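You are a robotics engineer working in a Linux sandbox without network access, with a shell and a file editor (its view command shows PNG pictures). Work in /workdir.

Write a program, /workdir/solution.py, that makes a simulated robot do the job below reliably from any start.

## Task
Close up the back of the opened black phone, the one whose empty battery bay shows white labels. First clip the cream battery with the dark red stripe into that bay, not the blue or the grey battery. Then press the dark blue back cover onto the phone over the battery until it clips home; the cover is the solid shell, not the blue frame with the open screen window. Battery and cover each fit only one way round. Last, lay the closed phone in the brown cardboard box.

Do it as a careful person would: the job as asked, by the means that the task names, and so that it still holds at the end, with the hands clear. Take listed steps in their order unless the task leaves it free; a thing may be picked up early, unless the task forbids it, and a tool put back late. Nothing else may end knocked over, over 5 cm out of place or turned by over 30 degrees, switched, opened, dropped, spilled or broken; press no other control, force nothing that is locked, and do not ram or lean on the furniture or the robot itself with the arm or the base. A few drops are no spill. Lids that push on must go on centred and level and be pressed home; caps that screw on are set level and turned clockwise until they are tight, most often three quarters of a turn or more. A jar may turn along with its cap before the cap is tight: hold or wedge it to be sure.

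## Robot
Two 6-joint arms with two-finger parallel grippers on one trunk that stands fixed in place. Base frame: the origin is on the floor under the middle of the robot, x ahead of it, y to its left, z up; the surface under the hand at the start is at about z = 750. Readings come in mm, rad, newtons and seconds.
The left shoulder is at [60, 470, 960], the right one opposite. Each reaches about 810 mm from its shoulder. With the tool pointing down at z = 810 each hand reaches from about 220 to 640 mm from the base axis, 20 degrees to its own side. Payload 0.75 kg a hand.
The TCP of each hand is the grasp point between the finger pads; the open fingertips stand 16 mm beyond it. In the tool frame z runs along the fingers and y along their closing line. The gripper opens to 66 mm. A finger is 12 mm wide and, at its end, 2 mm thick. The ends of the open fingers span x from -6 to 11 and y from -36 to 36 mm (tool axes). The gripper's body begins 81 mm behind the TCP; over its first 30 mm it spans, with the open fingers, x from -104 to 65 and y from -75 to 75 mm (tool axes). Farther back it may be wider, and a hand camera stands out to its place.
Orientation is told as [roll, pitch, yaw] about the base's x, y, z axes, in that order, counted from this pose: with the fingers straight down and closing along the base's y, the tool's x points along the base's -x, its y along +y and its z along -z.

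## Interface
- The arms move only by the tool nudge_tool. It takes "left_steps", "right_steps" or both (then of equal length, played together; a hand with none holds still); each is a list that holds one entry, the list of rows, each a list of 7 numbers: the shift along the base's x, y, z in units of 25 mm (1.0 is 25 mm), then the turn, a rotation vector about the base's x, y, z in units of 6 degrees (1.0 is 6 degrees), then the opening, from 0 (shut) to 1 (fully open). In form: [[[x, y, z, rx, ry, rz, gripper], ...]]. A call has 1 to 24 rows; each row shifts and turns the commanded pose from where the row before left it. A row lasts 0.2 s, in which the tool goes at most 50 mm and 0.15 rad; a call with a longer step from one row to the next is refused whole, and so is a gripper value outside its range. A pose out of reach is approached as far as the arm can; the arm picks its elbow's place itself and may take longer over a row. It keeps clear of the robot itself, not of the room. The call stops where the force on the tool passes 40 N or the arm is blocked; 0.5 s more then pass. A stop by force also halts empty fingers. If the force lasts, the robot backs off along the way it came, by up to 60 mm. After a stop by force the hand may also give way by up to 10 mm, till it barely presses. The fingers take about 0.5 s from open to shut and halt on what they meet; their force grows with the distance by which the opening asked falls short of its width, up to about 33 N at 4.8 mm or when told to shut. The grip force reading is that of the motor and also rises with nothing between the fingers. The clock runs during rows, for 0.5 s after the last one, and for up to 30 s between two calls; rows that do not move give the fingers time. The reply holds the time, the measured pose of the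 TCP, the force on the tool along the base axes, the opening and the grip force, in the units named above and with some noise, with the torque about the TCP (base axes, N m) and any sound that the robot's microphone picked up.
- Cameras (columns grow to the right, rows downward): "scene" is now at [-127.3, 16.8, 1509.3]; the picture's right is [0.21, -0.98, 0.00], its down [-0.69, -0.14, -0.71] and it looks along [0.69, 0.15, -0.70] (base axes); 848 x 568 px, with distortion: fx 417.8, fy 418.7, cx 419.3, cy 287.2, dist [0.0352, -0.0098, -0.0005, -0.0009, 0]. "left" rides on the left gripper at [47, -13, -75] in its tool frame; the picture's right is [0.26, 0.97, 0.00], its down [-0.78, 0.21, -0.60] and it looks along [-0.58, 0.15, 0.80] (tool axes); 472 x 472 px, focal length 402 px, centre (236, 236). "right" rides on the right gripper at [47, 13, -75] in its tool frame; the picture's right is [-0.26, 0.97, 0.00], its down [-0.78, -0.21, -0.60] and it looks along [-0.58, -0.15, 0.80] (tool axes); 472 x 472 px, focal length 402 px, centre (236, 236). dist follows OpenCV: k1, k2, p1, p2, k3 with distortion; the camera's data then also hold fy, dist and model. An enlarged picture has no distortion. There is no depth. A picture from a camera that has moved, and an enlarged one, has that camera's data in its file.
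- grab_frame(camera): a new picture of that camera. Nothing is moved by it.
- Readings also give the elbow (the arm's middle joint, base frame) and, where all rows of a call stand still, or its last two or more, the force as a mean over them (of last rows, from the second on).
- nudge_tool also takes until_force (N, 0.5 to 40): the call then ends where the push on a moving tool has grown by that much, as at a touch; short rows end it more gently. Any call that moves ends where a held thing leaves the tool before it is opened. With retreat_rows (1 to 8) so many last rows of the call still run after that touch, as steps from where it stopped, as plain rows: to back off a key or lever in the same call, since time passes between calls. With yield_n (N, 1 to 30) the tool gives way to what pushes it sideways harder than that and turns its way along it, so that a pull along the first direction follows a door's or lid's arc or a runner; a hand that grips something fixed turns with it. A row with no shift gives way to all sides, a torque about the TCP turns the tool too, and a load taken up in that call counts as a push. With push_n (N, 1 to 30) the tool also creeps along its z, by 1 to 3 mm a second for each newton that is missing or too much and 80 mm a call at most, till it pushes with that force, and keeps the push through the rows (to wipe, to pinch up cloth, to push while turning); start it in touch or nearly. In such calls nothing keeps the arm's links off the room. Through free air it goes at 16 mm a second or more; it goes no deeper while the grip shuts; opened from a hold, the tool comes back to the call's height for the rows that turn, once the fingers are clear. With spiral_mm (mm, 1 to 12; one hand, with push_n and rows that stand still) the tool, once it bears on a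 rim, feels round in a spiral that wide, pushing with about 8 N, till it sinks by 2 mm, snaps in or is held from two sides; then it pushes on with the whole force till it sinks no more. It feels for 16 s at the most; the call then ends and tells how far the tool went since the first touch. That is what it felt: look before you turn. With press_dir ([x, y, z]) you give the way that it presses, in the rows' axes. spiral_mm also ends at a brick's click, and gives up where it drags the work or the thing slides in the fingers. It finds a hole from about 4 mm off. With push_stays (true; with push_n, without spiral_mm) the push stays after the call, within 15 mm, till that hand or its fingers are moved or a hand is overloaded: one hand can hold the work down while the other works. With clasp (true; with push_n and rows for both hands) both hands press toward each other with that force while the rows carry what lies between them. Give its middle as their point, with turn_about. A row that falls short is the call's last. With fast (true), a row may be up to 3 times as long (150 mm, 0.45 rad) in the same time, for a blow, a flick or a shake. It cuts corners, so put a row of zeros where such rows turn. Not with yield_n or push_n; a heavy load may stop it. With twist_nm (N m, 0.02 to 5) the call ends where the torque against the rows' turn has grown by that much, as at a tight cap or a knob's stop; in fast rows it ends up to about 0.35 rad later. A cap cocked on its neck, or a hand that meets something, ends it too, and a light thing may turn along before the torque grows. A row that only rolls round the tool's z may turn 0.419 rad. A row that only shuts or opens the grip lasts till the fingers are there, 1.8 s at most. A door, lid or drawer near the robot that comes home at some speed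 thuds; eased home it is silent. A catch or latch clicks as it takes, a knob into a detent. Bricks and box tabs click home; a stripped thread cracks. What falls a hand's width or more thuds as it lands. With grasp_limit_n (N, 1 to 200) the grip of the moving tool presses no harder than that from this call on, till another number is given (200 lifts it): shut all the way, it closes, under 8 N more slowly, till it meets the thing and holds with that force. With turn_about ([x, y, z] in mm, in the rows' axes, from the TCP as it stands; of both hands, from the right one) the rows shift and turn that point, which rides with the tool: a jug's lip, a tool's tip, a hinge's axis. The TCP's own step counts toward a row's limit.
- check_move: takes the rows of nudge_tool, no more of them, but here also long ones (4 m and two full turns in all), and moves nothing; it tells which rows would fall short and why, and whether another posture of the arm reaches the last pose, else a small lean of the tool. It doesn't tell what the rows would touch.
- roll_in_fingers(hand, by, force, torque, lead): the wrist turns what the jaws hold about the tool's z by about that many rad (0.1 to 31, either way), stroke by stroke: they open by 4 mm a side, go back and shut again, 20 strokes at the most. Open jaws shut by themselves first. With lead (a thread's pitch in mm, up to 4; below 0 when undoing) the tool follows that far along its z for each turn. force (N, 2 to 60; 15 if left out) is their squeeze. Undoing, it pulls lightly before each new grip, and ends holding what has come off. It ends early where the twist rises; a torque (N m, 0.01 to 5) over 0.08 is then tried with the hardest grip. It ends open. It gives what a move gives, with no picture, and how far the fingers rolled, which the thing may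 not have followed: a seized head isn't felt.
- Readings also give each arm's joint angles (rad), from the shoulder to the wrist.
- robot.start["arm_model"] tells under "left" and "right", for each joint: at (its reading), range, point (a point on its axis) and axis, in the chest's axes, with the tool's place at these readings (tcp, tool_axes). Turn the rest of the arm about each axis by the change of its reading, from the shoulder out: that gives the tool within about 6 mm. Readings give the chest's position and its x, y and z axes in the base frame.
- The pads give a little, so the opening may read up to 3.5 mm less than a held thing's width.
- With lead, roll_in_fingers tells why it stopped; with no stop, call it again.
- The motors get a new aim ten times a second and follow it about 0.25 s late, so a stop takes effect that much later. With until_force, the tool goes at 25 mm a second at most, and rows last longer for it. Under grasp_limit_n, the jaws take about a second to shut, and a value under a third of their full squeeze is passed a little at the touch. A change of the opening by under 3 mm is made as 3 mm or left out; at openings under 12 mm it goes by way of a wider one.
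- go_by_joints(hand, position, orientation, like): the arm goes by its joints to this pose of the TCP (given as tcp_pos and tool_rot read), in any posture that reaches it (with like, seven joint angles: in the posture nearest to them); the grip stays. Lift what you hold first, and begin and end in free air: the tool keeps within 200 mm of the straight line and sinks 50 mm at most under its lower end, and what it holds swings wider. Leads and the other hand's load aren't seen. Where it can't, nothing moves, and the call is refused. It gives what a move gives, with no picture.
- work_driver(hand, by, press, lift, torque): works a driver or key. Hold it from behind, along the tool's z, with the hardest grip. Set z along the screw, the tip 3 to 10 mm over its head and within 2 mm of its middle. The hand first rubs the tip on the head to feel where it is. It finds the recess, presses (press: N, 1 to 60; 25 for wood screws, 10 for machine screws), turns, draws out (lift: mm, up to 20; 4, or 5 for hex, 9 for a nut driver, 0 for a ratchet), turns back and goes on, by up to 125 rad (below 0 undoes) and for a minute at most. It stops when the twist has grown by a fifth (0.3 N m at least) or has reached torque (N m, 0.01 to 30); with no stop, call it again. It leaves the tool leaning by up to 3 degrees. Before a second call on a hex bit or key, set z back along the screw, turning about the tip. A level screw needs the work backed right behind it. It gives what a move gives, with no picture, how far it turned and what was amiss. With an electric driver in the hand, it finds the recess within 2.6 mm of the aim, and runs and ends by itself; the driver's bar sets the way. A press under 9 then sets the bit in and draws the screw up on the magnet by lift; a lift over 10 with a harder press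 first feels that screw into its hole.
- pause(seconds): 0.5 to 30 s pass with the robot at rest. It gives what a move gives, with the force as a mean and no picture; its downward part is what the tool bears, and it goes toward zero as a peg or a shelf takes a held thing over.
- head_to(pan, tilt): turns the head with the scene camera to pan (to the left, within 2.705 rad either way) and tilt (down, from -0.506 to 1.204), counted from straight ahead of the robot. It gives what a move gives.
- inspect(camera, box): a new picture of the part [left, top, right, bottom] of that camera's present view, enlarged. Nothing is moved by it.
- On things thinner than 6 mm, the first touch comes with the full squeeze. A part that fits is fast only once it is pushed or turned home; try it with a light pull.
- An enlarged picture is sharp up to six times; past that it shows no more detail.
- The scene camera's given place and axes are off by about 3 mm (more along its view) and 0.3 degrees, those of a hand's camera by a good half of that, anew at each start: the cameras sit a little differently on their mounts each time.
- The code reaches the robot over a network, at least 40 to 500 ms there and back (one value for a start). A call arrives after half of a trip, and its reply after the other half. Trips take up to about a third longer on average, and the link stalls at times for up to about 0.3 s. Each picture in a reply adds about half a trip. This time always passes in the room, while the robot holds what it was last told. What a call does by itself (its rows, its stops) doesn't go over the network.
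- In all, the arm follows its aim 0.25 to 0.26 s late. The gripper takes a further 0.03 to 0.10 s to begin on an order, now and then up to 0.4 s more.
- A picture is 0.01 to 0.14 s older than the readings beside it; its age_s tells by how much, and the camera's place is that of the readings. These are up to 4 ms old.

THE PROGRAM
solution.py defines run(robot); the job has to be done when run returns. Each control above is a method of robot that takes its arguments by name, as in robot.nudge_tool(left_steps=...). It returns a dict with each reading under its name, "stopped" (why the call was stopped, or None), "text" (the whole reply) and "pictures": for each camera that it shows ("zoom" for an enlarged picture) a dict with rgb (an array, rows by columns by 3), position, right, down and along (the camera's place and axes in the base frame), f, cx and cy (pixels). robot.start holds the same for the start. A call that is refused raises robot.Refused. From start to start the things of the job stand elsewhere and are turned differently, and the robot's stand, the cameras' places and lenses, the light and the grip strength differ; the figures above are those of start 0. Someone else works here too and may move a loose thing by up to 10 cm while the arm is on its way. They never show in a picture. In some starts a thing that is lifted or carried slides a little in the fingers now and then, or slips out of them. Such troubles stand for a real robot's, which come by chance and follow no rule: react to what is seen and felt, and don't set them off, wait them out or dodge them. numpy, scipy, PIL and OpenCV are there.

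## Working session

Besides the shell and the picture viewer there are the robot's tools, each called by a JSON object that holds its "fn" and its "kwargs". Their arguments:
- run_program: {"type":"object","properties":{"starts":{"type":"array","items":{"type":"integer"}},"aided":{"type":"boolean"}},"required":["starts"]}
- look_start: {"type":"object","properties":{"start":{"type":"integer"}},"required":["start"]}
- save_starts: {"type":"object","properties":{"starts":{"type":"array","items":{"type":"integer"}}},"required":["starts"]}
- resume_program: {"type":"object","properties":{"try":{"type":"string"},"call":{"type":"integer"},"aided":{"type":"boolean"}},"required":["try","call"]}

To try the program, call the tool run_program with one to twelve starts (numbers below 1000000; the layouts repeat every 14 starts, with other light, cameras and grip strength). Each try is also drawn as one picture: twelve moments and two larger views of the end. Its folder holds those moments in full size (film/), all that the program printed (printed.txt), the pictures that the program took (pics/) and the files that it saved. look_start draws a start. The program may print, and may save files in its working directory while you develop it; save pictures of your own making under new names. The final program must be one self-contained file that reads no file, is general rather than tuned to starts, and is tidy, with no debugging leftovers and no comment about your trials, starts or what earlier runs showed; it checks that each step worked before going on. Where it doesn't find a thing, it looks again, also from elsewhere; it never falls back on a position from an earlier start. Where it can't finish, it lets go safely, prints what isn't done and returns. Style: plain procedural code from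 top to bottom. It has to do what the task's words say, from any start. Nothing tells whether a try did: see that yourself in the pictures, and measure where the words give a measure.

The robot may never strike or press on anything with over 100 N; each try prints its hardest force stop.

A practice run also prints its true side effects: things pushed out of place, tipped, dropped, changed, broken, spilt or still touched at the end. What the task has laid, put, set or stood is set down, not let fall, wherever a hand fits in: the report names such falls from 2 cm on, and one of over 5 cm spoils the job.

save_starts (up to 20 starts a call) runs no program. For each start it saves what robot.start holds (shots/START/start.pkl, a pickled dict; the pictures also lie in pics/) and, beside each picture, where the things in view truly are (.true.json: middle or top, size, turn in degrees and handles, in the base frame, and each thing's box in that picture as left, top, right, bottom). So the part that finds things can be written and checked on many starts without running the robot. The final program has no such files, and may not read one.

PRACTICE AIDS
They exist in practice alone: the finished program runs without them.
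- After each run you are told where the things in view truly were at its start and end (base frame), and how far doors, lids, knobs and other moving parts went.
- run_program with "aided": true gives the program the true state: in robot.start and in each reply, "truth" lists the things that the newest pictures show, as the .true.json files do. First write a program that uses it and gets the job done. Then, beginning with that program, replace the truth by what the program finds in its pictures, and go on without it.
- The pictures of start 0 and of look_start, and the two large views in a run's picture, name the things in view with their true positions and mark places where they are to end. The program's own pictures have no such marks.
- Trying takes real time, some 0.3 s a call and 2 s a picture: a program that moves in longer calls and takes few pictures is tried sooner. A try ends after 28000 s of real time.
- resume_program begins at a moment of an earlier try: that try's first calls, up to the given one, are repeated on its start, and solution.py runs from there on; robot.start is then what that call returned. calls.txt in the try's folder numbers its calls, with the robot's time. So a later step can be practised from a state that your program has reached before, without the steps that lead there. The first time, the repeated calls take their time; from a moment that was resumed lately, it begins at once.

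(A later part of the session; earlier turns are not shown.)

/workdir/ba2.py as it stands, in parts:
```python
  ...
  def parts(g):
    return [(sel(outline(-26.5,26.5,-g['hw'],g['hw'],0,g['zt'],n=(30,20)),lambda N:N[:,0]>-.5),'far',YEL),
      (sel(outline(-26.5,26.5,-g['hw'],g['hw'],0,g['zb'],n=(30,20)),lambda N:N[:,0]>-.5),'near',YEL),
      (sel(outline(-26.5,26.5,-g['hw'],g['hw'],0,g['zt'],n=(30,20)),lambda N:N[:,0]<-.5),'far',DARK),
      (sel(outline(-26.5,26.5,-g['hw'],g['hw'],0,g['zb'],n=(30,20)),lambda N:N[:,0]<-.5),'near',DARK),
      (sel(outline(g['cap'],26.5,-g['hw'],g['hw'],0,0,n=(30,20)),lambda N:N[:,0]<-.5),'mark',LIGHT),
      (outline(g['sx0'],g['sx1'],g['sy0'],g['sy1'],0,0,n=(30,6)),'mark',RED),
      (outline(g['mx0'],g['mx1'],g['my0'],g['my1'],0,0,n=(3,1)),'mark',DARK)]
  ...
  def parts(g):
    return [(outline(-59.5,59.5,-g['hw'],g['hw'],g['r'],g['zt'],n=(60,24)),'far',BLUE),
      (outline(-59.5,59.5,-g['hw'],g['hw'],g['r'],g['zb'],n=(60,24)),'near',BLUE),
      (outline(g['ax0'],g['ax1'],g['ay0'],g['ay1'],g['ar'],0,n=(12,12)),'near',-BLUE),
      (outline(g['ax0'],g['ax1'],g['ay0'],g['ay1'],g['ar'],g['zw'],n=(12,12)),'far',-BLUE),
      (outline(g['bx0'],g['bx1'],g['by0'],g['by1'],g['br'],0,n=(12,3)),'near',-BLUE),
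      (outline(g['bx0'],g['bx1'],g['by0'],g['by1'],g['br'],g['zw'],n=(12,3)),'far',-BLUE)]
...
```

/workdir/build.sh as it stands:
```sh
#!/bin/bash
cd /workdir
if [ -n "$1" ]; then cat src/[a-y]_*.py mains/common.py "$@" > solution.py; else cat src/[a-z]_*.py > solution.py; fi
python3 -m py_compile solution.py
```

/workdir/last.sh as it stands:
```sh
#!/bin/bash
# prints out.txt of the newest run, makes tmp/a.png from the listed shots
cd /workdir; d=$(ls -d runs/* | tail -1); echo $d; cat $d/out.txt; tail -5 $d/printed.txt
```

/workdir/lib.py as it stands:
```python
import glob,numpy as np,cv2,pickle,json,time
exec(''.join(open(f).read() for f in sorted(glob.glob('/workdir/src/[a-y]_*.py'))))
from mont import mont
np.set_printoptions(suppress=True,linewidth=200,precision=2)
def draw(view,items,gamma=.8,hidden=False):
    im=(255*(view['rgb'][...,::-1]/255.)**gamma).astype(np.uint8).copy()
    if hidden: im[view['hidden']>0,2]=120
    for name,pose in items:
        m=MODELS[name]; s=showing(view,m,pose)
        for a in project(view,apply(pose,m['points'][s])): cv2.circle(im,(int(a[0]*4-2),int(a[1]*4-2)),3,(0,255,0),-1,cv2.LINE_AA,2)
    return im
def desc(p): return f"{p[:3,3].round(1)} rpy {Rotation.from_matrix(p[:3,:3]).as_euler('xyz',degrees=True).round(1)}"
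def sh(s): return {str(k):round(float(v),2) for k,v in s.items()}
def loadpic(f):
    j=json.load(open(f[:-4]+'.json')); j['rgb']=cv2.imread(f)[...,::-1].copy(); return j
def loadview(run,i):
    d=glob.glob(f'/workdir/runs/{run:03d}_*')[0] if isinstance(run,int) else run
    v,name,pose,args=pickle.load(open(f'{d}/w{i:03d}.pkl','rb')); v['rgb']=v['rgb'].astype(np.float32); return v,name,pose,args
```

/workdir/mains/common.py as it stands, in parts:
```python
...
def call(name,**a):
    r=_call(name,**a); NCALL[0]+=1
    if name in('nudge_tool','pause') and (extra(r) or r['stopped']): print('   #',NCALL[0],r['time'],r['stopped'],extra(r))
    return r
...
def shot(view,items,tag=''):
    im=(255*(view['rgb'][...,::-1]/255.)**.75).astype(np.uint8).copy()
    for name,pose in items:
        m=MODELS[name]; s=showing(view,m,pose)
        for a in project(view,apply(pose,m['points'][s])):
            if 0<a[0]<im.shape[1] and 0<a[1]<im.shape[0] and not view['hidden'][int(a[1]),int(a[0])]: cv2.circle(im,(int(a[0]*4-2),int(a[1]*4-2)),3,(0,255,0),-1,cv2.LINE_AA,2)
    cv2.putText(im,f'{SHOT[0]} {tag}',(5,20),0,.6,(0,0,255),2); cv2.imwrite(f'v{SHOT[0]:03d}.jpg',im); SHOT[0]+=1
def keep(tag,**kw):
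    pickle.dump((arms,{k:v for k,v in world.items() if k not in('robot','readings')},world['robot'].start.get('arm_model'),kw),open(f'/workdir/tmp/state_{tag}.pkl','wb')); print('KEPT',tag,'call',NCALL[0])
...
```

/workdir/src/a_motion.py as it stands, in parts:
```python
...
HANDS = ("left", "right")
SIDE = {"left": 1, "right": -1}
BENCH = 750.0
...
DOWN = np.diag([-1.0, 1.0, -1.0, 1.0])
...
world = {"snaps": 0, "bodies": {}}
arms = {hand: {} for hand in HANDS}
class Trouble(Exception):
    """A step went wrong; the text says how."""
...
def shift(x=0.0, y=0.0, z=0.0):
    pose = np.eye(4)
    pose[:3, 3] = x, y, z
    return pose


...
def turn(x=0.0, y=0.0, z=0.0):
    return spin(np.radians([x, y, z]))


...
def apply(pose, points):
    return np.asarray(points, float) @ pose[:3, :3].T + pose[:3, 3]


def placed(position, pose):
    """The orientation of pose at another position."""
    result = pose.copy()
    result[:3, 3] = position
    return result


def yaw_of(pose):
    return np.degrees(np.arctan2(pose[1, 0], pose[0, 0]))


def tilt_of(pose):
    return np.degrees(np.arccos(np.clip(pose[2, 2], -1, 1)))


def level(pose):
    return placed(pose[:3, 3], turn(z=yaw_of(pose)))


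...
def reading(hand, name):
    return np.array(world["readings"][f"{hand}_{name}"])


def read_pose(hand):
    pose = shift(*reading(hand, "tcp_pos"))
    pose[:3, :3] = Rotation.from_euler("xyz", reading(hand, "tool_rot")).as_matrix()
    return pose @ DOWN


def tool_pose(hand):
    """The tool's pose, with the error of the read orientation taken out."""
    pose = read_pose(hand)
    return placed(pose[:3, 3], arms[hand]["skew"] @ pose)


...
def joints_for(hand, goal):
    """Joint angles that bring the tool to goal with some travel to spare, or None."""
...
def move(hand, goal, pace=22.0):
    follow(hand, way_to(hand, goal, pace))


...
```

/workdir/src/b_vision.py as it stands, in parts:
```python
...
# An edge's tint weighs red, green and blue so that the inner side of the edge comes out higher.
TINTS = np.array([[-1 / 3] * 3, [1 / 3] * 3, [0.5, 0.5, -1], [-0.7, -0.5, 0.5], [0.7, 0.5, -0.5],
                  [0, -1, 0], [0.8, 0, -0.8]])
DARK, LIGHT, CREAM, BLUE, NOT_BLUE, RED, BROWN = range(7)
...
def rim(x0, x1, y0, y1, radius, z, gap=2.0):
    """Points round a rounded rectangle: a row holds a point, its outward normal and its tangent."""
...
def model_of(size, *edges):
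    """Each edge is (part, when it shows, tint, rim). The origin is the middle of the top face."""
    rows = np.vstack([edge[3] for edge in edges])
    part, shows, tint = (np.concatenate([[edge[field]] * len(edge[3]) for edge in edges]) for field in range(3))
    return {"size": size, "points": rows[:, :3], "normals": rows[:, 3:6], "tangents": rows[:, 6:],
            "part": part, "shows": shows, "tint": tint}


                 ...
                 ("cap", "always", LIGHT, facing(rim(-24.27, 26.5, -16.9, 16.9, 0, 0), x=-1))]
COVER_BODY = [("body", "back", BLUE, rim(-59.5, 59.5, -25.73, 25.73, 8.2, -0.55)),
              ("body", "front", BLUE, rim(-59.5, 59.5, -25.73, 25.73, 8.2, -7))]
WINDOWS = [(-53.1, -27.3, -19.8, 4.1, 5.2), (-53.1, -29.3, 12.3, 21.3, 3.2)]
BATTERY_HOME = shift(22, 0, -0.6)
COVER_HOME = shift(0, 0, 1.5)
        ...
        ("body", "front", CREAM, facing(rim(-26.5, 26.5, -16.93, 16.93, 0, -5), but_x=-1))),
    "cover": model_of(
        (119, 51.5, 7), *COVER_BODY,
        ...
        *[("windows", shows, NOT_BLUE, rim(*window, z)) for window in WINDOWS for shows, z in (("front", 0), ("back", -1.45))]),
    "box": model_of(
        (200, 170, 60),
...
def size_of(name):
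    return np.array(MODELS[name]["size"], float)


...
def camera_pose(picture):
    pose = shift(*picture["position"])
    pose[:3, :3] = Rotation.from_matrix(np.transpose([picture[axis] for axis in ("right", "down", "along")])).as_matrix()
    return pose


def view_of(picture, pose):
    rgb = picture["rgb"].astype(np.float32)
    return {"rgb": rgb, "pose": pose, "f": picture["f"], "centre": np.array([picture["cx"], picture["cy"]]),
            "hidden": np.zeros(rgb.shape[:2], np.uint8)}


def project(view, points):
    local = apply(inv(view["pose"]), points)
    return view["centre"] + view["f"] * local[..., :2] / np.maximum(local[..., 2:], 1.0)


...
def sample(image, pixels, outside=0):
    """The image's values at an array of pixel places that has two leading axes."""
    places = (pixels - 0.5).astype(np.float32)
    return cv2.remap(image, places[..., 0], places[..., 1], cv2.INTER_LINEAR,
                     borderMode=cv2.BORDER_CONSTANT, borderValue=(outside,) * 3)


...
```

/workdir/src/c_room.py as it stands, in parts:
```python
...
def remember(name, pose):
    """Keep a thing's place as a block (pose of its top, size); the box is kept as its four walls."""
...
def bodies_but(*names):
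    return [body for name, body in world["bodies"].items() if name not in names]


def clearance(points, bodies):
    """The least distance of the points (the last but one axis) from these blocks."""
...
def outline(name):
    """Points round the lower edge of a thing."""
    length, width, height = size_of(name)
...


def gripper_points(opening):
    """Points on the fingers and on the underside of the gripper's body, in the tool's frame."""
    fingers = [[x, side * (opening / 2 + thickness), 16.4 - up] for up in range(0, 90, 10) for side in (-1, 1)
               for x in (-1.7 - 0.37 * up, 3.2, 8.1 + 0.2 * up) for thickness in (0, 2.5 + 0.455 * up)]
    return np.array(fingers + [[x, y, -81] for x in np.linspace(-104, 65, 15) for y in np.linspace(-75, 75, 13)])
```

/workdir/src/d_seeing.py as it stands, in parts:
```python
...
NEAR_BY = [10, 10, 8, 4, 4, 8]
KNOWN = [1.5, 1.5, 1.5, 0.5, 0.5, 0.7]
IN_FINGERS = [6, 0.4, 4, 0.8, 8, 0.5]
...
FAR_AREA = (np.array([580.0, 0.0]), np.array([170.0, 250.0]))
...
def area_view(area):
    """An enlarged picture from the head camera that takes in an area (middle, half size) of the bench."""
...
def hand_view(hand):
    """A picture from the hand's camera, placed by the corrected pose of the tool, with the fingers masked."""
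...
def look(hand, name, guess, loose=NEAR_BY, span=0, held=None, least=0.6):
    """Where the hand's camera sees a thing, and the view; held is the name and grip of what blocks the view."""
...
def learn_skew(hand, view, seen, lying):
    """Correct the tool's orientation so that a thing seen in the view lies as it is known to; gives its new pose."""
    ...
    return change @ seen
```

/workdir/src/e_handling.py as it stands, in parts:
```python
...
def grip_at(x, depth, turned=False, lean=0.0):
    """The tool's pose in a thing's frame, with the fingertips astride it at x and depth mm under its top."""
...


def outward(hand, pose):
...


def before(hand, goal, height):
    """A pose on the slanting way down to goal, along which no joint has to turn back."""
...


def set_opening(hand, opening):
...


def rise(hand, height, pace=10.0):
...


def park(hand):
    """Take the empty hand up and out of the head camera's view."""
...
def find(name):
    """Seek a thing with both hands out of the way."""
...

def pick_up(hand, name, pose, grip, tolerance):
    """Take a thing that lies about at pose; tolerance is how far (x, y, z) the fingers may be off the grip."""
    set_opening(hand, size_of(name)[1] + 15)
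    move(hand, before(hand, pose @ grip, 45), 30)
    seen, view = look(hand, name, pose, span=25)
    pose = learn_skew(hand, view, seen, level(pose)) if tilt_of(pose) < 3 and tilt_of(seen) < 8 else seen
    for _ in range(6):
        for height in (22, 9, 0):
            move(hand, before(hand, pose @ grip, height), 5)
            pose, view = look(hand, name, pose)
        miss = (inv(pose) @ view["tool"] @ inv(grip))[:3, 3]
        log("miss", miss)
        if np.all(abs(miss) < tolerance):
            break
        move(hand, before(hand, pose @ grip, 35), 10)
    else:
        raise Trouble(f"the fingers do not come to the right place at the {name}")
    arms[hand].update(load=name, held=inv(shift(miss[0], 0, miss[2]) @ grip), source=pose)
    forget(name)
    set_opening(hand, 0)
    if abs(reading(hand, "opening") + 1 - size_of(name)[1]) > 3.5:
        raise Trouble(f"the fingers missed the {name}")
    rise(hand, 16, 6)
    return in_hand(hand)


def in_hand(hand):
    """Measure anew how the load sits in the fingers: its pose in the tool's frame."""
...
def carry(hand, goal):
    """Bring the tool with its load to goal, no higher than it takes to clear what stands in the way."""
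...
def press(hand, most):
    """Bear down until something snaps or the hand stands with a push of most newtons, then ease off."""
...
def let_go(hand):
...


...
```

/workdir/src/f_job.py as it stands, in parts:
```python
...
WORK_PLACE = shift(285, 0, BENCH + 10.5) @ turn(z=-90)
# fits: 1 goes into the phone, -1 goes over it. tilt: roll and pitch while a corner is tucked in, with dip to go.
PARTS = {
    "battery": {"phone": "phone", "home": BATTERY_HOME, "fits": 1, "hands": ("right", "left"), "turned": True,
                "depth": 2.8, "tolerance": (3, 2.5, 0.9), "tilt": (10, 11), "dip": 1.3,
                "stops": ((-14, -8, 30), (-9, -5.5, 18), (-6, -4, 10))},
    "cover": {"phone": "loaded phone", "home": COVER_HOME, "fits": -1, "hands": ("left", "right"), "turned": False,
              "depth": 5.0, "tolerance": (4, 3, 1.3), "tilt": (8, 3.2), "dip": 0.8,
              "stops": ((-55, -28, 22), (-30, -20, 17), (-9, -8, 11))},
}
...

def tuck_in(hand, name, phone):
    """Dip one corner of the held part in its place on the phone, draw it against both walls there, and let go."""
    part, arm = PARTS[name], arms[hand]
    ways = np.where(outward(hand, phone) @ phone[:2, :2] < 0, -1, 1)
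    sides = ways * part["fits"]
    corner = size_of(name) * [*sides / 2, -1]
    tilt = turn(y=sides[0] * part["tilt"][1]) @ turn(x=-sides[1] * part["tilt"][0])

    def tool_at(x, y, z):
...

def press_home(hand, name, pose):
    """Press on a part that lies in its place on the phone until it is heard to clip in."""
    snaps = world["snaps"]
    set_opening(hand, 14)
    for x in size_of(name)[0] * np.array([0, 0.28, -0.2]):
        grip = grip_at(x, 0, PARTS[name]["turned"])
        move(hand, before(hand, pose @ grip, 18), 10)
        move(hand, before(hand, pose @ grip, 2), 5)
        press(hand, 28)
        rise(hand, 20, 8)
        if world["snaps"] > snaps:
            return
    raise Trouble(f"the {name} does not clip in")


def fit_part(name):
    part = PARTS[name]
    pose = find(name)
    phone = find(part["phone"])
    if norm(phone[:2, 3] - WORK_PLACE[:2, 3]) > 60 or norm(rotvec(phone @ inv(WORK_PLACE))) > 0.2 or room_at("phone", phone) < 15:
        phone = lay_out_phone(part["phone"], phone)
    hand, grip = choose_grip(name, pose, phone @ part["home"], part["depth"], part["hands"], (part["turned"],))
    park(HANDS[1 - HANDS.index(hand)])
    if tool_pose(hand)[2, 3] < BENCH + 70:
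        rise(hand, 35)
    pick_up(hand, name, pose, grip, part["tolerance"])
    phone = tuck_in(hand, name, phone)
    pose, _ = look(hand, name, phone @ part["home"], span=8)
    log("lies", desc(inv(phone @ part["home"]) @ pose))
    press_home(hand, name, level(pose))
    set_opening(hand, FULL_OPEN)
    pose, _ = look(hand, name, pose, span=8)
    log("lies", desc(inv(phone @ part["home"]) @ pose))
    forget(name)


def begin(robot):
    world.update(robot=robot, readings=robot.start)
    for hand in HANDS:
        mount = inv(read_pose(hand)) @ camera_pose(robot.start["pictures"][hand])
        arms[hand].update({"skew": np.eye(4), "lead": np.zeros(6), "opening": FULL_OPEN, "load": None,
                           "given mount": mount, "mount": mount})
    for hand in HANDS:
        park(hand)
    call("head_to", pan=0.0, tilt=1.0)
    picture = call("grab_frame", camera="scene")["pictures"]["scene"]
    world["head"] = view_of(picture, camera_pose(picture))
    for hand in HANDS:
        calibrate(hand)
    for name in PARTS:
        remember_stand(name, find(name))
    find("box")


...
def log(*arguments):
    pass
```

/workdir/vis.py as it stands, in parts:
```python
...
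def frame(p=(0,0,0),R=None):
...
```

```bash
cd /workdir && python3 - <<'E'
p='src/b_vision.py'; s=open(p).read()
s=s.replace("[-0.7, -0.5, 0.5], [0.7, 0.5, -0.5],","[-0.8, -0.5, 1], [0.7, 0.5, -1.1],")
old=s[s.index('    "cover": model_of('):s.index('    "box": model_of(')]
s=s.replace(old,'''    "cover": model_of((119, 51.5, 7), *COVER),
    "closed phone": model_of((119, 51.5, 12), *COVER),
''')
old=s[s.index('COVER_BODY = '):s.index('BATTERY_HOME = ')]
s=s.replace(old,'''COVER = [("body", "back", BLUE, rim(-59.5, 59.5, -25.73, 25.73, 8.2, -0.55)),
         ("body", "front", BLUE, rim(-59.5, 59.5, -25.73, 25.73, 8.2, -7)),
         *[("windows", shows, NOT_BLUE, rim(*window, z)) for shows, z in (("front", 0), ("back", -1.45))
           for window in ((-53.1, -27.3, -19.8, 4.1, 5.2), (-53.1, -29.3, 12.3, 21.3, 3.2))]]
''')
open(p,'w').write(s)

p='src/e_handling.py'; s=open(p).read()
old=s[s.index('def pick_up('):s.index('    for _ in range(6):\n        for height in (22')]
new='''def sight(hand, name, pose, tool):
    """Bring the open hand to the pose tool and find there a thing that lies about at pose."""
    set_opening(hand, size_of(name)[1] + 15)
    if tool_pose(hand)[2, 3] < BENCH + 70:
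        rise(hand, BENCH + 85 - tool_pose(hand)[2, 3], 20)
    move(hand, tool, 30)
    seen, view = look(hand, name, pose, span=25)
    if name not in PARTS and tilt_of(pose) < 3 and tilt_of(seen) < 8:
        return learn_skew(hand, view, seen, level(pose))
    return seen


def pick_up(hand, name, pose, grip, tolerance):
    """Take a thing that lies about at pose; tolerance is how far (x, y, z) the fingers may be off the grip."""
    pose = sight(hand, name, pose, before(hand, pose @ grip, 45) @ shift(x=max(0, size_of(name)[0] / 2 - 35)))
'''
s=s.replace(old,new); open(p,'w').write(s)

p='src/f_job.py'; s=open(p).read()
s=s.replace("((-55, -28, 22), (-30, -20, 17), (-9, -8, 11))","((-50, -35, 24), (-26, -19, 18), (-9, -8, 11))")
old=s[s.index('def tuck_in('):s.index('def press_home')]
new='''def tuck_poses(hand, name, phone):
    """Poses of a leaning part in the phone's frame: on its way down, with one corner dipped in, and drawn to both walls.

    The strokes lead away from the shoulder, as the way down does.
    """
    part = PARTS[name]
    ways = np.where(outward(hand, phone) @ phone[:2, :2] < 0, -1, 1)
    sides = ways * part["fits"]
    corner = size_of(name) * [*sides / 2, -1]
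    tilt = turn(y=sides[0] * part["tilt"][1]) @ turn(x=-sides[1] * part["tilt"][0])
    return [part["home"] @ shift(*corner + [x * ways[0], y * ways[1], z + part["dip"]]) @ tilt @ shift(*-corner)
            for x, y, z in (*part["stops"], (-3, -3, 0), (-3, 1.5, 0), (1.5, 1.5, 0))]


def rehearse(hand, name, phone, poses, grip):
    """Go the way down to the phone with the empty hand; gives the phone's pose as seen from each stop."""
    model = PARTS[name]["phone"]
    phone = sight(hand, model, phone, before(hand, phone @ poses[0] @ grip, 15))
    sightings = []
    for pose in poses[:3]:
        move(hand, phone @ pose @ grip, 5)
        phone, _ = look(hand, model, phone)
        sightings.append(phone)
    remember("phone", phone)
    return sightings


def tuck_in(hand, name, poses, sightings):
    """Put the held part in its place on the phone and let go; gives the phone's pose."""
    arm, model = arms[hand], PARTS[name]["phone"]

    def rel(tag):
        p, v = look(hand, "plain phone", phone, KNOWN, 0, (name, arm["held"]), 0) if name == "battery" else (phone, hand_view(hand))
        log(tag, "off plan", desc(inv(phone @ pose) @ v["tool"] @ arm["held"]), "phone moved", desc(inv(phone) @ p), reading(hand, "contact_force"))

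    carry(hand, sightings[0] @ poses[0] @ inv(arm["held"]))
    seen, _ = look(hand, model, sightings[0], ON_BENCH, 25, (name, arm["held"]))
    moved = seen @ inv(sightings[0])
    log("moved", desc(inv(sightings[0]) @ seen))
    for pose, sighting in zip(poses[1:3], sightings[1:]):
        move(hand, moved @ sighting @ pose @ inv(arm["held"]), 5)
        in_hand(hand)
        seen, _ = look(hand, "plain phone", moved @ sighting, KNOWN, held=(name, arm["held"]), least=0)
        moved = seen @ inv(sighting)
        log("moved", desc(inv(sighting) @ seen))
    phone = moved @ sightings[-1]
    for pose in poses[3:]:
        move(hand, phone @ pose @ inv(arm["held"]), 3)
        rel("")
    let_go(hand)
    return phone


'''
s=s.replace(old,new)
old=s[s.index('    if tool_pose(hand)[2, 3] < BENCH + 70:'):s.index('    pose, _ = look(hand, name, phone @ part["home"], span=8)')]
new='''    poses = tuck_poses(hand, name, phone)
    sightings = rehearse(hand, name, phone, poses, grip)
    pick_up(hand, name, pose, grip, part["tolerance"])
    phone = tuck_in(hand, name, poses, sightings)
'''
s=s.replace(old,new)
s=s.replace('''def begin(robot):''','''def plan_laying(box):
    """The hand, the place in the box and the lean of the tool that lay the phone there with room all round."""
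    walls = [body for name, body in world["bodies"].items() if name.startswith("box")]
    spots = apply(box, [[x, y, -46] for x in range(-40, 41, 8) for y in range(-40, 41, 8)])
    options = []
    for hand, lean, swing in itertools.product(HANDS, range(10, 41, 4), range(12, 70, 11)):
        back = -outward(hand, box)
        place = placed([0, 0, 0], box) @ turn(z=np.degrees(np.arctan2(back[1], back[0])) + SIDE[hand] * swing - yaw_of(box))
        grip = grip_at(0, BOX_DEPTH, lean=lean)
        points = apply(place, np.vstack([outline("closed phone"), apply(grip, gripper_points(64))]))
        for spot, room in zip(spots, clearance(points + spots[:, None], walls)):
            cost = lean + 1.5 * max(0, 24 - room) + 0.05 * swing + 8 * (hand == "right")
            options += [(cost, hand, shift(*spot) @ place, lean)] if room > 10 else []
    for cost, hand, place, lean in sorted(options, key=lambda option: option[0]):
        tool = place @ grip_at(0, BOX_DEPTH, lean=lean)
        wrist = apply(tool, [0, 0, -200])[:2] - [60, 470 * SIDE[hand]]
        if norm(wrist) < 585 and all(joints_for(hand, shift(z=up) @ tool) is not None for up in (-5, 95)):
            return hand, place, lean
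    raise Trouble("no hand reaches into the box")


def box_phone():
    phone = find("closed phone")
    box = find("box")
    hand, place, lean = plan_laying(box)
    tool = place @ grip_at(0, BOX_DEPTH, lean=lean)
    log("laying", hand, desc(place), lean)
    grips = [grip_at(0, BOX_DEPTH, turned) for turned in (False, True)]
    grips = [grip for grip in grips if joints_for(hand, phone @ grip) is not None]
    grip = min(grips, key=lambda entry: abs(joints_for(hand, phone @ entry)[5] - joints_for(hand, tool)[5]))
    pick_up(hand, "closed phone", phone, grip, (5, 3, 1.6))
    keep("held", box=box, place=place, lean=lean, hand=hand, grip=grip)
    carry(hand, shift(z=75 + 60 * np.sin(np.radians(lean))) @ tool)
    shot(area_view(FAR_AREA), [("box", box)])
    move(hand, shift(z=12 + 60 * np.sin(np.radians(lean))) @ tool, 12)
    for z in (20, 10, 0):
        move(hand, shift(z=z) @ tool, 4)
        log("held", desc(inv(in_hand(hand)) @ inv(grip)), reading(hand, "contact_force"), tool_pose(hand)[:3, 3] - tool[:3, 3])
    press(hand, 10)
    log("held", desc(inv(in_hand(hand)) @ inv(grip)), reading(hand, "contact_force"), tool_pose(hand)[:3, 3] - tool[:3, 3])
    pose = tool_pose(hand) @ arms[hand]["held"]
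    let_go(hand)
    look(hand, "closed phone", pose)
    park(hand)


def begin(robot):''')
s=s.replace('''# fits: 1 goes''','''BOX_DEPTH = 7.0
# fits: 1 goes''')
open(p,'w').write(s)
p='src/d_seeing.py'; s=open(p).read()
s=s.replace("KNOWN = [","ON_BENCH = [8, 8, 0.7, 0.4, 0.4, 6]\nKNOWN = [")
open(p,'w').write(s)
E
cat > t_box.py <<'E'
from lib import *
import types
L=pickle.load(open('tmp/layouts.pkl','rb'))
st=pickle.load(open('shots/0/start.pkl','rb')); world['robot']=types.SimpleNamespace(start=st)
for h in HANDS: arms[h]['skew']=np.eye(4)
B={0:(549,42,-176),1:(615,85,90),2:(557,-44,-10),3:(581,-29,102),4:(522,-28,76),5:(532,-66,85),6:(575,-22,-77),7:(554,12,-3),8:(574,-39,174),9:(557,-8,-63),10:(550,38,180),11:(594,-57,-21),12:(535,0,96),13:(506,11,-87),'far':(660,0,0),'far2':(680,-30,90)}
for k,(x,y,yaw) in B.items():
    box=shift(x,y,810)@turn(z=yaw); remember('box',box); t0=time.time()
    try: h,pl,lean=plan_laying(box)
    except Trouble as e: print(k,e); continue
    g=grip_at(0,BOX_DEPTH,lean=lean); W=bodies_but()
    print(k,h,lean,(inv(box)@pl)[:3,3].round(),round(yaw_of(pl)),'room',clearance(apply(pl,outline('closed phone')),W).round(),clearance(apply(pl@g,gripper_points(64)),W).round(),joints_for(h,pl@g),'bracket',apply(pl@g,[-104,0,-81]).round(),round(time.time()-t0,1))
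E
python3 t_box.py
```

```text
0 left 22 [ 16.   0. -46.] -176 room 19.0 12.0 [ 0.84  1.11  0.74 -0.34  1.07 -2.1 ] bracket [397.  32. 807.] 1.5
1 no hand reaches into the box
2 no hand reaches into the box
3 no hand reaches into the box
4 right 14 [ -8.  -8. -46.] -148 room 13.0 10.0 [ 0.76  1.09  0.75 -0.06  1.06 -2.91] bracket [ 419. -105.  826.] 1.4
5 right 14 [  0.   0. -46.] 176 room 20.0 25.0 [ 0.78  1.09  0.74 -0.2   1.15 -2.22] bracket [405. -56. 826.] 1.5
6 no hand reaches into the box
7 no hand reaches into the box
8 no hand reaches into the box
9 no hand reaches into the box
10 left 22 [ 16.   8. -46.] 173 room 17.0 12.0 [ 0.83  1.09  0.78 -0.29  0.99 -2.31] bracket [399.  48. 807.] 1.4
11 no hand reaches into the box
12 no hand reaches into the box
13 left 18 [  0.   0. -46.] 168 room 17.0 14.0 [ 0.87  1.1   0.74 -0.22  1.06 -2.4 ] bracket [377.  38. 817.] 1.5
far no hand reaches into the box
far2 no hand reaches into the box
```

```bash
cd /workdir && cat > mains/shape.py <<'E'
def test(robot):
    world.update(robot=robot,readings=robot.start)
    for h in HANDS: arms[h].update(skew=np.eye(4),lead=np.zeros(6),opening=66.)
    park('left'); h='right'
    call('head_to',pan=-0.15,tilt=0.6)
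    p=call('grab_frame',camera='scene')['pictures']['scene']; head=view_of(p,camera_pose(p))
    def snap(tag,plane):
        T=read_pose(h); c=project(head,apply(T,[0,0,-80])); r=95
        p=call('inspect',camera='scene',box=[int(c[0]-r),int(c[1]-r),int(c[0]+r),int(c[1]+r)])['pictures']['zoom']; v=view_of(p,camera_pose(p))
        a=np.arange(-140,100,.4); b=np.arange(-190,40,.4)
        P=np.stack(np.broadcast_arrays(a[None,:],0,b[:,None]),-1) if plane=='xz' else np.stack(np.broadcast_arrays(a[None,:],b[:,None]+75,-81),-1)
        im=sample(v['rgb'],project(v,apply(T,P)))[...,::-1]; im=(255*(im/255)**.55).astype(np.uint8).copy()
        off=0 if plane=='xz' else 75
        for x in range(-120,100,20): cv2.line(im,(int((x+140)/.4),0),(int((x+140)/.4),12),(0,0,255)); cv2.putText(im,str(x),(int((x+140)/.4)-14,26),0,.4,(0,0,255))
        for z in range(-180,120,20): cv2.line(im,(0,int((z-off+190)/.4)),(12,int((z-off+190)/.4)),(0,0,255)); cv2.putText(im,str(z),(14,int((z-off+190)/.4)+4),0,.4,(0,0,255))
        cv2.imwrite(f'{tag}.png',im); print(tag,apply(inv(T),v['pose'][:3,3]))
    eye=head['pose'][:3,3]; pos=np.array([420.,-60,1120])
    d=(eye-pos)/norm(eye-pos)
    z=np.array([0.3,1,0.]); z-=d*(z@d); z/=norm(z)
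    T=shift(*pos); T[:3,:3]=np.c_[np.cross(d,z),d,z]
    rpy=lambda T: list(Rotation.from_matrix((T@inv(DOWN))[:3,:3]).as_euler('xyz'))
    def go(T):
        for TT in (T,T@turn(z=180)):
            try: call('go_by_joints',hand=h,position=list(TT[:3,3]),orientation=rpy(TT)); call('pause',seconds=1); return True
            except robot.Refused as e: print(e)
    if go(T): snap('side','xz')
    pos=np.array([330.,-120,1260]); d=(eye-pos)/norm(eye-pos); x=np.cross(d,[0,0,1.]); x/=norm(x)
    T=shift(*pos); T[:3,:3]=np.c_[x,np.cross(d,x),d]
    if go(T): snap('under','xy')
    else:
        T=shift(380,-100,1100)@DOWN@turn(y=0)
E
./build.sh mains/shape.py
```

```text
(no output)
```

{"fn": "run_program", "kwargs": {"starts": [0], "aided": true}}

```text
start 0: the program ran to its end; ended at 8 s after 8 calls; force stops 0; side effects: none; picture: runs/025_start0/film.png
truly, at the start (base frame, mm): opened keypad phone middle [353.0, 26.0, 756.0], turned 151.0 degrees; box for repaired phones top [549.0, 42.0, 752.0], turned -176.0 degrees; phone back cover middle [350.0, 150.0, 781.0], turned 90.0 degrees; cream phone battery middle [350.0, -100.0, 788.0], turned 90.0 degrees; solder wire spool middle [366.0, 150.0, 763.0], turned 90.0 degrees; hot air heat knob middle [419.0, -252.0, 808.0], turned to -0.0 degrees (shut -120.0, open 120.0); small transformer middle [354.0, -101.0, 767.0], turned 90.0 degrees; hot air station plug middle [460.0, 350.0, 783.0], turned 90.0 degrees; hot air switch middle [424.0, -295.0, 807.0], turned to 12.0 degrees (shut 12.0, open -12.0); hot air station flex middle [463.0, 118.0, 757.0]; grey phone battery middle [495.0, 200.0, 753.0], turned 172.0 degrees; hot air station middle [495.0, -266.0, 817.0], turned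 -90.0 degrees; blue phone battery middle [555.0, 175.0, 753.0], turned -160.0 degrees; hot air handpiece middle [534.0, -188.0, 795.0], turned -180.0 degrees; charging hub plug middle [460.0, 447.0, 783.0], turned 90.0 degrees; box for repaired phones middle [549.0, 42.0, 780.0], turned -176.0 degrees
truly, at the end (base frame, mm): opened keypad phone middle [353.0, 26.0, 756.0], turned 151.0 degrees; box for repaired phones top [549.0, 42.0, 752.0], turned -176.0 degrees; green flux lid middle [280.0, 480.0, 771.0], turned 90.0 degrees; flux jar middle [280.0, 480.0, 762.0], turned 90.0 degrees; hot air station plug middle [460.0, 350.0, 783.0], turned 90.0 degrees; phone back cover middle [350.0, 150.0, 781.0], turned 90.0 degrees; solder wire spool middle [366.0, 150.0, 763.0], turned 90.0 degrees; parts tray middle [280.0, 600.0, 759.0], turned 90.0 degrees; grey phone battery middle [495.0, 200.0, 753.0], turned 172.0 degrees; cream phone battery middle [350.0, -100.0, 788.0], turned 90.0 degrees; hot air station flex middle [463.0, 118.0, 757.0]; hot air heat knob middle [419.0, -252.0, 808.0], turned to -0.0 degrees (shut -120.0, open 120.0); hot air station middle [495.0, -266.0, 817.0], turned -90.0 degrees; hot air handpiece middle [534.0, -188.0, 795.0], turned -180.0 degrees; small transformer middle [354.0, -101.0, 767.0], turned 90.0 degrees; hot air switch middle [424.0, -295.0, 807.0], turned to 12.0 degrees (shut 12.0, open -12.0)
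truly, parts that move: hot air heat knob turns from -120 (shut) to 120 (open) degrees: -0 at the start, -0 to -0 on the way, -0 at the end; hot air switch turns from 12 (shut) to -12 (open) degrees: 12 at the start, 12 to 12 on the way, 12 at the end
```

```bash
cd /workdir && ./last.sh | cut -c1-300; python3 -c "
import cv2,glob,numpy as np
d=sorted(glob.glob('runs/*'))[-1]
cv2.imwrite('tmp/a.png',np.hstack([cv2.imread(f) for f in glob.glob(d+'/side.png')+glob.glob(d+'/under.png')]))"
```

```text
runs/025_start0
side [  0.3 676.2   1.7]
it found no way there; nothing moved
it found no way there; nothing moved
```

View /workdir/tmp/a.png

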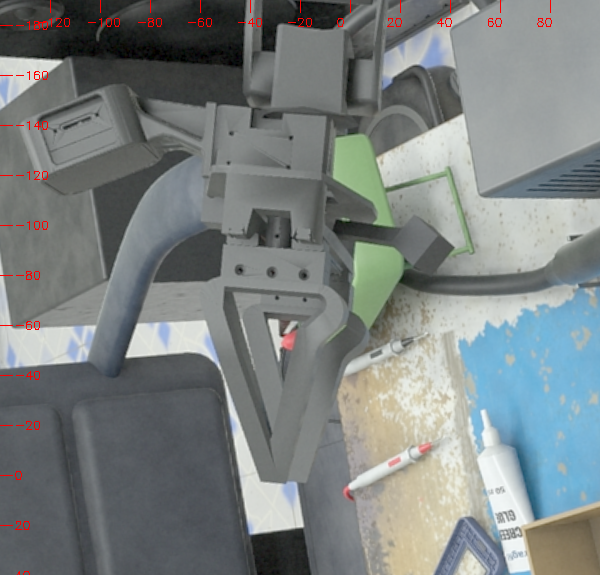

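```bash
cd /workdir
python3 - <<'E'
p='src/c_room.py'; s=open(p).read()
old=s[s.index('def gripper_points'):]
new='''def gripper_points(opening):
    """Points on the fingers and under the rail, the block and the camera of a gripper, in the tool's frame."""
    points = [[x, side * (opening / 2 + thickness), 16.4 - up] for up in range(0, 80, 10) for side in (-1, 1)
              for x in (-1.7 - 0.37 * up, 3.2, 8.1 + 0.3 * up) for thickness in (0, 2.5 + 0.455 * up)]
    for x0, x1, y, z in ((-30, 30, 75, -81), (-104, -42, 27, -92), (42, 65, 26, -66)):
        points += itertools.product(np.linspace(x0, x1, 6), np.linspace(-y, y, y // 5), [z])
    return np.array(points)
'''
s=s.replace(old,new); open(p,'w').write(s)
E
python3 t_box.py
```

```text
0 left 22 [ 16.   0. -46.] -176 room 19.0 13.0 [ 0.84  1.11  0.74 -0.34  1.07 -2.1 ] bracket [397.  32. 807.] 1.4
1 left 30 [  8.   0. -46.] 179 room 20.0 15.0 [ 0.7   1.13  0.76 -0.43  0.88 -2.24] bracket [473.  95. 788.] 1.3
2 right 30 [ -8.   8. -46.] 176 room 26.0 12.0 [ 0.86  1.14  0.73 -0.5   1.   -1.99] bracket [409. -24. 788.] 1.4
3 right 30 [ -0.  -0. -46.] -163 room 19.0 13.0 [ 0.78  1.13  0.76 -0.32  0.81 -2.5 ] bracket [446. -71. 788.] 1.3
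4 right 14 [ -8.  -8. -46.] -148 room 13.0 10.0 [ 0.76  1.09  0.75 -0.06  1.06 -2.91] bracket [ 419. -105.  826.] 1.3
5 right 14 [  0.   0. -46.] 176 room 20.0 29.0 [ 0.78  1.09  0.74 -0.2   1.15 -2.22] bracket [405. -56. 826.] 1.3
6 right 30 [  0.   0. -46.] -162 room 19.0 13.0 [ 0.79  1.13  0.76 -0.32  0.81 -2.5 ] bracket [440. -66. 788.] 1.4
7 left 30 [-16.   8. -46.] -178 room 18.0 11.0 [ 0.89  1.14  0.73 -0.5   1.   -2.  ] bracket [397.  15. 788.] 1.3
8 right 30 [  8.  -8. -46.] -174 room 24.0 10.0 [ 0.82  1.14  0.74 -0.43  0.9  -2.22] bracket [426. -45. 788.] 1.3
9 right 26 [  0.   0. -46.] -149 room 19.0 17.0 [ 0.78  1.12  0.74 -0.14  0.84 -2.83] bracket [438. -79. 798.] 1.4
10 left 22 [ 16.   8. -46.] 173 room 17.0 13.0 [ 0.83  1.09  0.78 -0.29  0.99 -2.31] bracket [399.  48. 807.] 1.3
11 no hand reaches into the box
12 right 26 [ -8.   0. -46.] -169 room 19.0 16.0 [ 0.86  1.13  0.73 -0.35  0.95 -2.31] bracket [399. -34. 798.] 1.4
13 left 22 [  0.   0. -46.] 179 room 19.0 21.0 [ 0.9   1.11  0.74 -0.34  1.07 -2.12] bracket [370.  13. 807.] 1.3
far no hand reaches into the box
far2 no hand reaches into the box
```

```bash
cd /workdir && python3 - <<'E'
p='src/f_job.py'; s=open(p).read()
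old=s[s.index('def plan_laying'):s.index('def box_phone')]
new='''def plan_laying(box):
    """The hand, the place in the box, and the offset and lean of the grip that lay the phone there with room all round."""
    walls = [body for name, body in world["bodies"].items() if name.startswith("box")]
    spots = apply(box, [[x, y, -46] for x in range(-32, 33, 8) for y in range(-32, 33, 8)])
    options = []
    for hand, offset, lean, swing in itertools.product(HANDS, (0, 15, 30), range(10, 41, 4), range(12, 70, 11)):
        back = -outward(hand, box)
        place = placed([0, 0, 0], box) @ turn(z=np.degrees(np.arctan2(back[1], back[0])) + SIDE[hand] * swing - yaw_of(box))
        tool = place @ grip_at(offset, BOX_DEPTH, lean=lean)
        reached = spots[norm((spots + apply(tool, [0, 0, -200]))[:, :2] - [60, 470 * SIDE[hand]], axis=1) < 594]
        points = np.vstack([apply(place, outline("closed phone")), apply(tool, gripper_points(64))])
        for spot, room in zip(reached, clearance(points + reached[:, None], walls)):
            cost = lean + 0.15 * offset + 2 * max(0, 24 - room) + 0.05 * swing + 8 * (hand == "right")
            options += [(cost, hand, shift(*spot) @ place, offset, lean)] if room > 9 else []
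    for _, hand, place, offset, lean in sorted(options, key=lambda option: option[0]):
        tool = place @ grip_at(offset, BOX_DEPTH, lean=lean)
        if all(joints_for(hand, shift(z=up) @ tool) is not None for up in (-5, 95)):
            return hand, place, offset, lean
    raise Trouble("no hand reaches into the box")


'''
s=s.replace(old,new)
s=s.replace('''hand, place, lean = plan_laying(box)
    tool = place @ grip_at(0, BOX_DEPTH, lean=lean)''','''hand, place, offset, lean = plan_laying(box)
    tool = place @ grip_at(offset, BOX_DEPTH, lean=lean)''').replace('''desc(place), lean)''','''desc(place), offset, lean)''')
s=s.replace('''[grip_at(0, BOX_DEPTH, turned) for turned in (False, True)]''','''[grip_at(offset, BOX_DEPTH), grip_at(-offset, BOX_DEPTH, turned=True)]''')
s=s.replace("60 * np.sin","(60 - offset) * np.sin")
open(p,'w').write(s)
s=open('t_box.py').read().replace("h,pl,lean=","h,pl,off,lean=").replace("grip_at(0,BOX","grip_at(off,BOX").replace("print(k,h,lean","print(k,h,off,lean"); open('t_box.py','w').write(s)
E
python3 t_box.py
```

```text
0 left 15 14 [ 16.   0. -46.] -176 room 19.0 15.0 [ 0.82  1.15  0.62 -0.2   1.22 -2.2 ] bracket [391.  31. 826.] 1.1
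1 left 0 26 [  8.   0. -46.] 179 room 20.0 20.0 [ 0.69  1.18  0.62 -0.33  1.   -2.33] bracket [476.  95. 798.] 0.7
2 right 0 22 [  0.  16. -46.] -162 room 15.0 12.0 [ 0.78  1.16  0.64 -0.2   1.   -2.59] bracket [430. -69. 807.] 1.0
3 right 0 26 [ -8.   0. -46.] -163 room 19.0 16.0 [ 0.76  1.16  0.66 -0.24  0.92 -2.58] bracket [450. -78. 798.] 0.7
4 right 0 22 [ -8.   0. -46.] 168 room 20.0 19.0 [ 0.87  1.15  0.67 -0.37  1.17 -1.93] bracket [387.  -7. 807.] 1.4
5 right 0 10 [  0.   0. -46.] 176 room 20.0 30.0 [ 0.76  1.16  0.61 -0.14  1.26 -2.27] bracket [410. -57. 834.] 1.3
6 right 0 26 [  8.   0. -46.] -162 room 19.0 16.0 [ 0.77  1.16  0.66 -0.24  0.92 -2.58] bracket [445. -73. 798.] 0.7
7 left 15 26 [  0.  -8. -46.] 171 room 34.0 13.0 [ 0.87  1.16  0.66 -0.35  0.99 -2.29] bracket [401.  28. 798.] 0.9
8 right 15 26 [  8.   0. -46.] 175 room 27.0 12.0 [ 0.84  1.18  0.63 -0.41  1.09 -2.07] bracket [413. -25. 798.] 0.8
9 right 0 26 [ -8.   0. -46.] -149 room 19.0 17.0 [ 0.8   1.14  0.71 -0.15  0.86 -2.81] bracket [434. -72. 798.] 0.9
10 left 0 18 [ 16.   8. -46.] 173 room 17.0 13.0 [ 0.82  1.15  0.64 -0.22  1.12 -2.38] bracket [403.  47. 817.] 1.0
11 no hand reaches into the box
12 right 0 26 [  0.   0. -46.] -169 room 19.0 16.0 [ 0.87  1.16  0.66 -0.34  0.99 -2.32] bracket [398. -26. 798.] 1.2
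13 left 0 18 [  0.   0. -46.] 179 room 19.0 25.0 [ 0.88  1.17  0.61 -0.26  1.17 -2.19] bracket [374.  13. 817.] 1.6
far no hand reaches into the box
far2 no hand reaches into the box
```

```bash
cd /workdir && python3 - <<'E'
p='src/f_job.py'; s=open(p).read()
old=s[s.index('        points = np.vstack([apply(place, outline("closed'):s.index('    for _, hand, place, offset, lean')]
new='''        phone_room = clearance(apply(place, outline("closed phone")) + reached[:, None], walls)
        hand_room = clearance(apply(tool, gripper_points(60)) + reached[:, None], walls)
        costs = lean + 0.15 * offset + 0.05 * swing + 8 * (hand == "right") + 2 * np.maximum(0, 24 - phone_room) \\
            + 1.5 * np.maximum(0, 18 - hand_room)
        options += [(costs[index], hand, shift(*reached[index]) @ place, offset, lean)
                    for index in np.flatnonzero((phone_room > 11) & (hand_room > 5))]
'''
s=s.replace(old,new).replace("range(10, 41, 4), range(12, 70, 11)","range(10, 44, 3), range(9, 70, 8)")
open(p,'w').write(s)
s=open('t_box.py').read().replace("gripper_points(64)","gripper_points(60)"); open('t_box.py','w').write(s)
E
python3 t_box.py
```

```text
0 left 30 10 [  8.   0. -46.] 180 room 26.0 15.0 [ 0.81  1.16  0.6  -0.13  1.26 -2.31] bracket [389.  42. 834.] 2.7
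1 left 0 28 [  0.   0. -46.] 178 room 20.0 18.0 [ 0.7   1.18  0.64 -0.37  0.96 -2.31] bracket [475.  89. 793.] 2.4
2 right 0 25 [ -8.   8. -46.] 180 room 25.0 15.0 [ 0.83  1.16  0.67 -0.37  1.05 -2.16] bracket [412. -34. 800.] 2.9
3 right 0 28 [ -0.  -0. -46.] -165 room 19.0 16.0 [ 0.78  1.17  0.66 -0.3   0.9  -2.49] bracket [446. -66. 793.] 2.1
4 right 0 10 [ -8.   0. -46.] -145 room 23.0 11.0 [ 0.77  1.15  0.62 -0.03  1.2  -2.97] bracket [ 419. -106.  834.] 3.7
5 right 0 10 [-16.  -0. -46.] 172 room 19.0 20.0 [ 0.74  1.09  0.74 -0.15  1.2  -2.21] bracket [409. -64. 834.] 3.0
6 right 0 28 [  0.   0. -46.] -164 room 19.0 17.0 [ 0.79  1.17  0.66 -0.3   0.9  -2.49] bracket [440. -61. 793.] 1.9
7 left 15 25 [  0.  -8. -46.] 170 room 33.0 15.0 [ 0.86  1.17  0.64 -0.32  1.01 -2.33] bracket [403.  30. 800.] 2.3
8 right 0 28 [  8.  -8. -46.] -173 room 24.0 12.0 [ 0.81  1.15  0.69 -0.38  0.94 -2.28] bracket [428. -47. 793.] 1.8
9 right 0 25 [  0.   0. -46.] -154 room 20.0 21.0 [ 0.8   1.15  0.67 -0.18  0.91 -2.72] bracket [433. -68. 800.] 2.0
10 left 15 16 [  8.   0. -46.] 180 room 27.0 16.0 [ 0.82  1.15  0.63 -0.22  1.17 -2.26] bracket [397.  39. 821.] 2.3
11 no hand reaches into the box
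12 left 0 16 [ 16.   0. -46.] 144 room 20.0 6.0 [ 0.78  1.17  0.59 -0.05  1.1  -2.97] bracket [428.  92. 821.] 3.0
13 left 15 10 [-16.   0. -46.] -177 room 20.0 18.0 [ 0.85  1.15  0.62 -0.14  1.27 -2.2 ] bracket [368.  19. 834.] 3.9
far no hand reaches into the box
far2 no hand reaches into the box
```

```bash
cd /workdir && cat >> t_box.py <<'E'
E
python3 - <<'E'
exec(open('/workdir/t_box.py').read().split('for k,')[0])
box=shift(594,-57,810)@turn(z=-21); remember('box',box); W=bodies_but()
spots = apply(box, [[x, y, -46] for x in range(-48, 49, 6) for y in range(-48, 49, 6)])
G=gripper_points(60); parts={'fing':G[G[:,2]>-60],'rail':G[G[:,2]==-81],'block':G[G[:,2]==-92]}
res=[]
for hand,offset,lean,swing in itertools.product(HANDS,(0,15,30,42),range(10,44,3),range(-45,70,8)):
    back=-outward(hand,box); place=turn(z=np.degrees(np.arctan2(back[1], back[0])) + SIDE[hand] * swing)
    tool=place@grip_at(offset,7,lean=lean)
    R=spots[norm((spots + apply(tool, [0, 0, -200]))[:, :2] - [60, 470 * SIDE[hand]], axis=1) < 594]
    if not len(R): continue
    pr=clearance(apply(place,outline('closed phone'))+R[:,None],W); rs={k:clearance(apply(tool,p)+R[:,None],W) for k,p in parts.items()}
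    m=np.minimum(pr-6,np.min(list(rs.values()),0)); i=m.argmax()
    res.append((round(m[i],1),hand,offset,lean,swing,apply(inv(box),R[i]).round(),round(pr[i]),{k:round(v[i]) for k,v in rs.items()}))
res.sort(key=lambda r:-r[0])
for r in res[:4]: print(r)
for r in [r for r in res if r[4]>5][:5]: print(r)
E
```

```text
(np.float64(13.7), 'right', 0, 25, -29, array([-12.,   0., -46.]), 20, {'fing': 16, 'rail': 22, 'block': 24})
(np.float64(13.7), 'right', 0, 28, -29, array([-12.,   0., -46.]), 20, {'fing': 16, 'rail': 18, 'block': 22})
(np.float64(13.4), 'right', 0, 31, -29, array([-12.,   0., -46.]), 20, {'fing': 15, 'rail': 13, 'block': 19})
(np.float64(12.6), 'right', 0, 25, -37, array([-24.,   0., -46.]), 19, {'fing': 13, 'rail': 21, 'block': 23})
(np.float64(5.5), 'right', 0, 34, 43, array([ -6.,   6., -46.]), 25, {'fing': 7, 'rail': 9, 'block': 6})
(np.float64(4.8), 'right', 0, 37, 43, array([ -6.,   6., -46.]), 25, {'fing': 6, 'rail': 5, 'block': 6})
(np.float64(4.8), 'right', 15, 37, 43, array([  6.,  12., -46.]), 25, {'fing': 5, 'rail': 5, 'block': 6})
(np.float64(4.8), 'right', 15, 37, 51, array([  0.,   0., -46.]), 33, {'fing': 5, 'rail': 5, 'block': 13})
(np.float64(4.4), 'right', 30, 34, 43, array([ 18.,  12., -46.]), 13, {'fing': 4, 'rail': 9, 'block': 9})
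```

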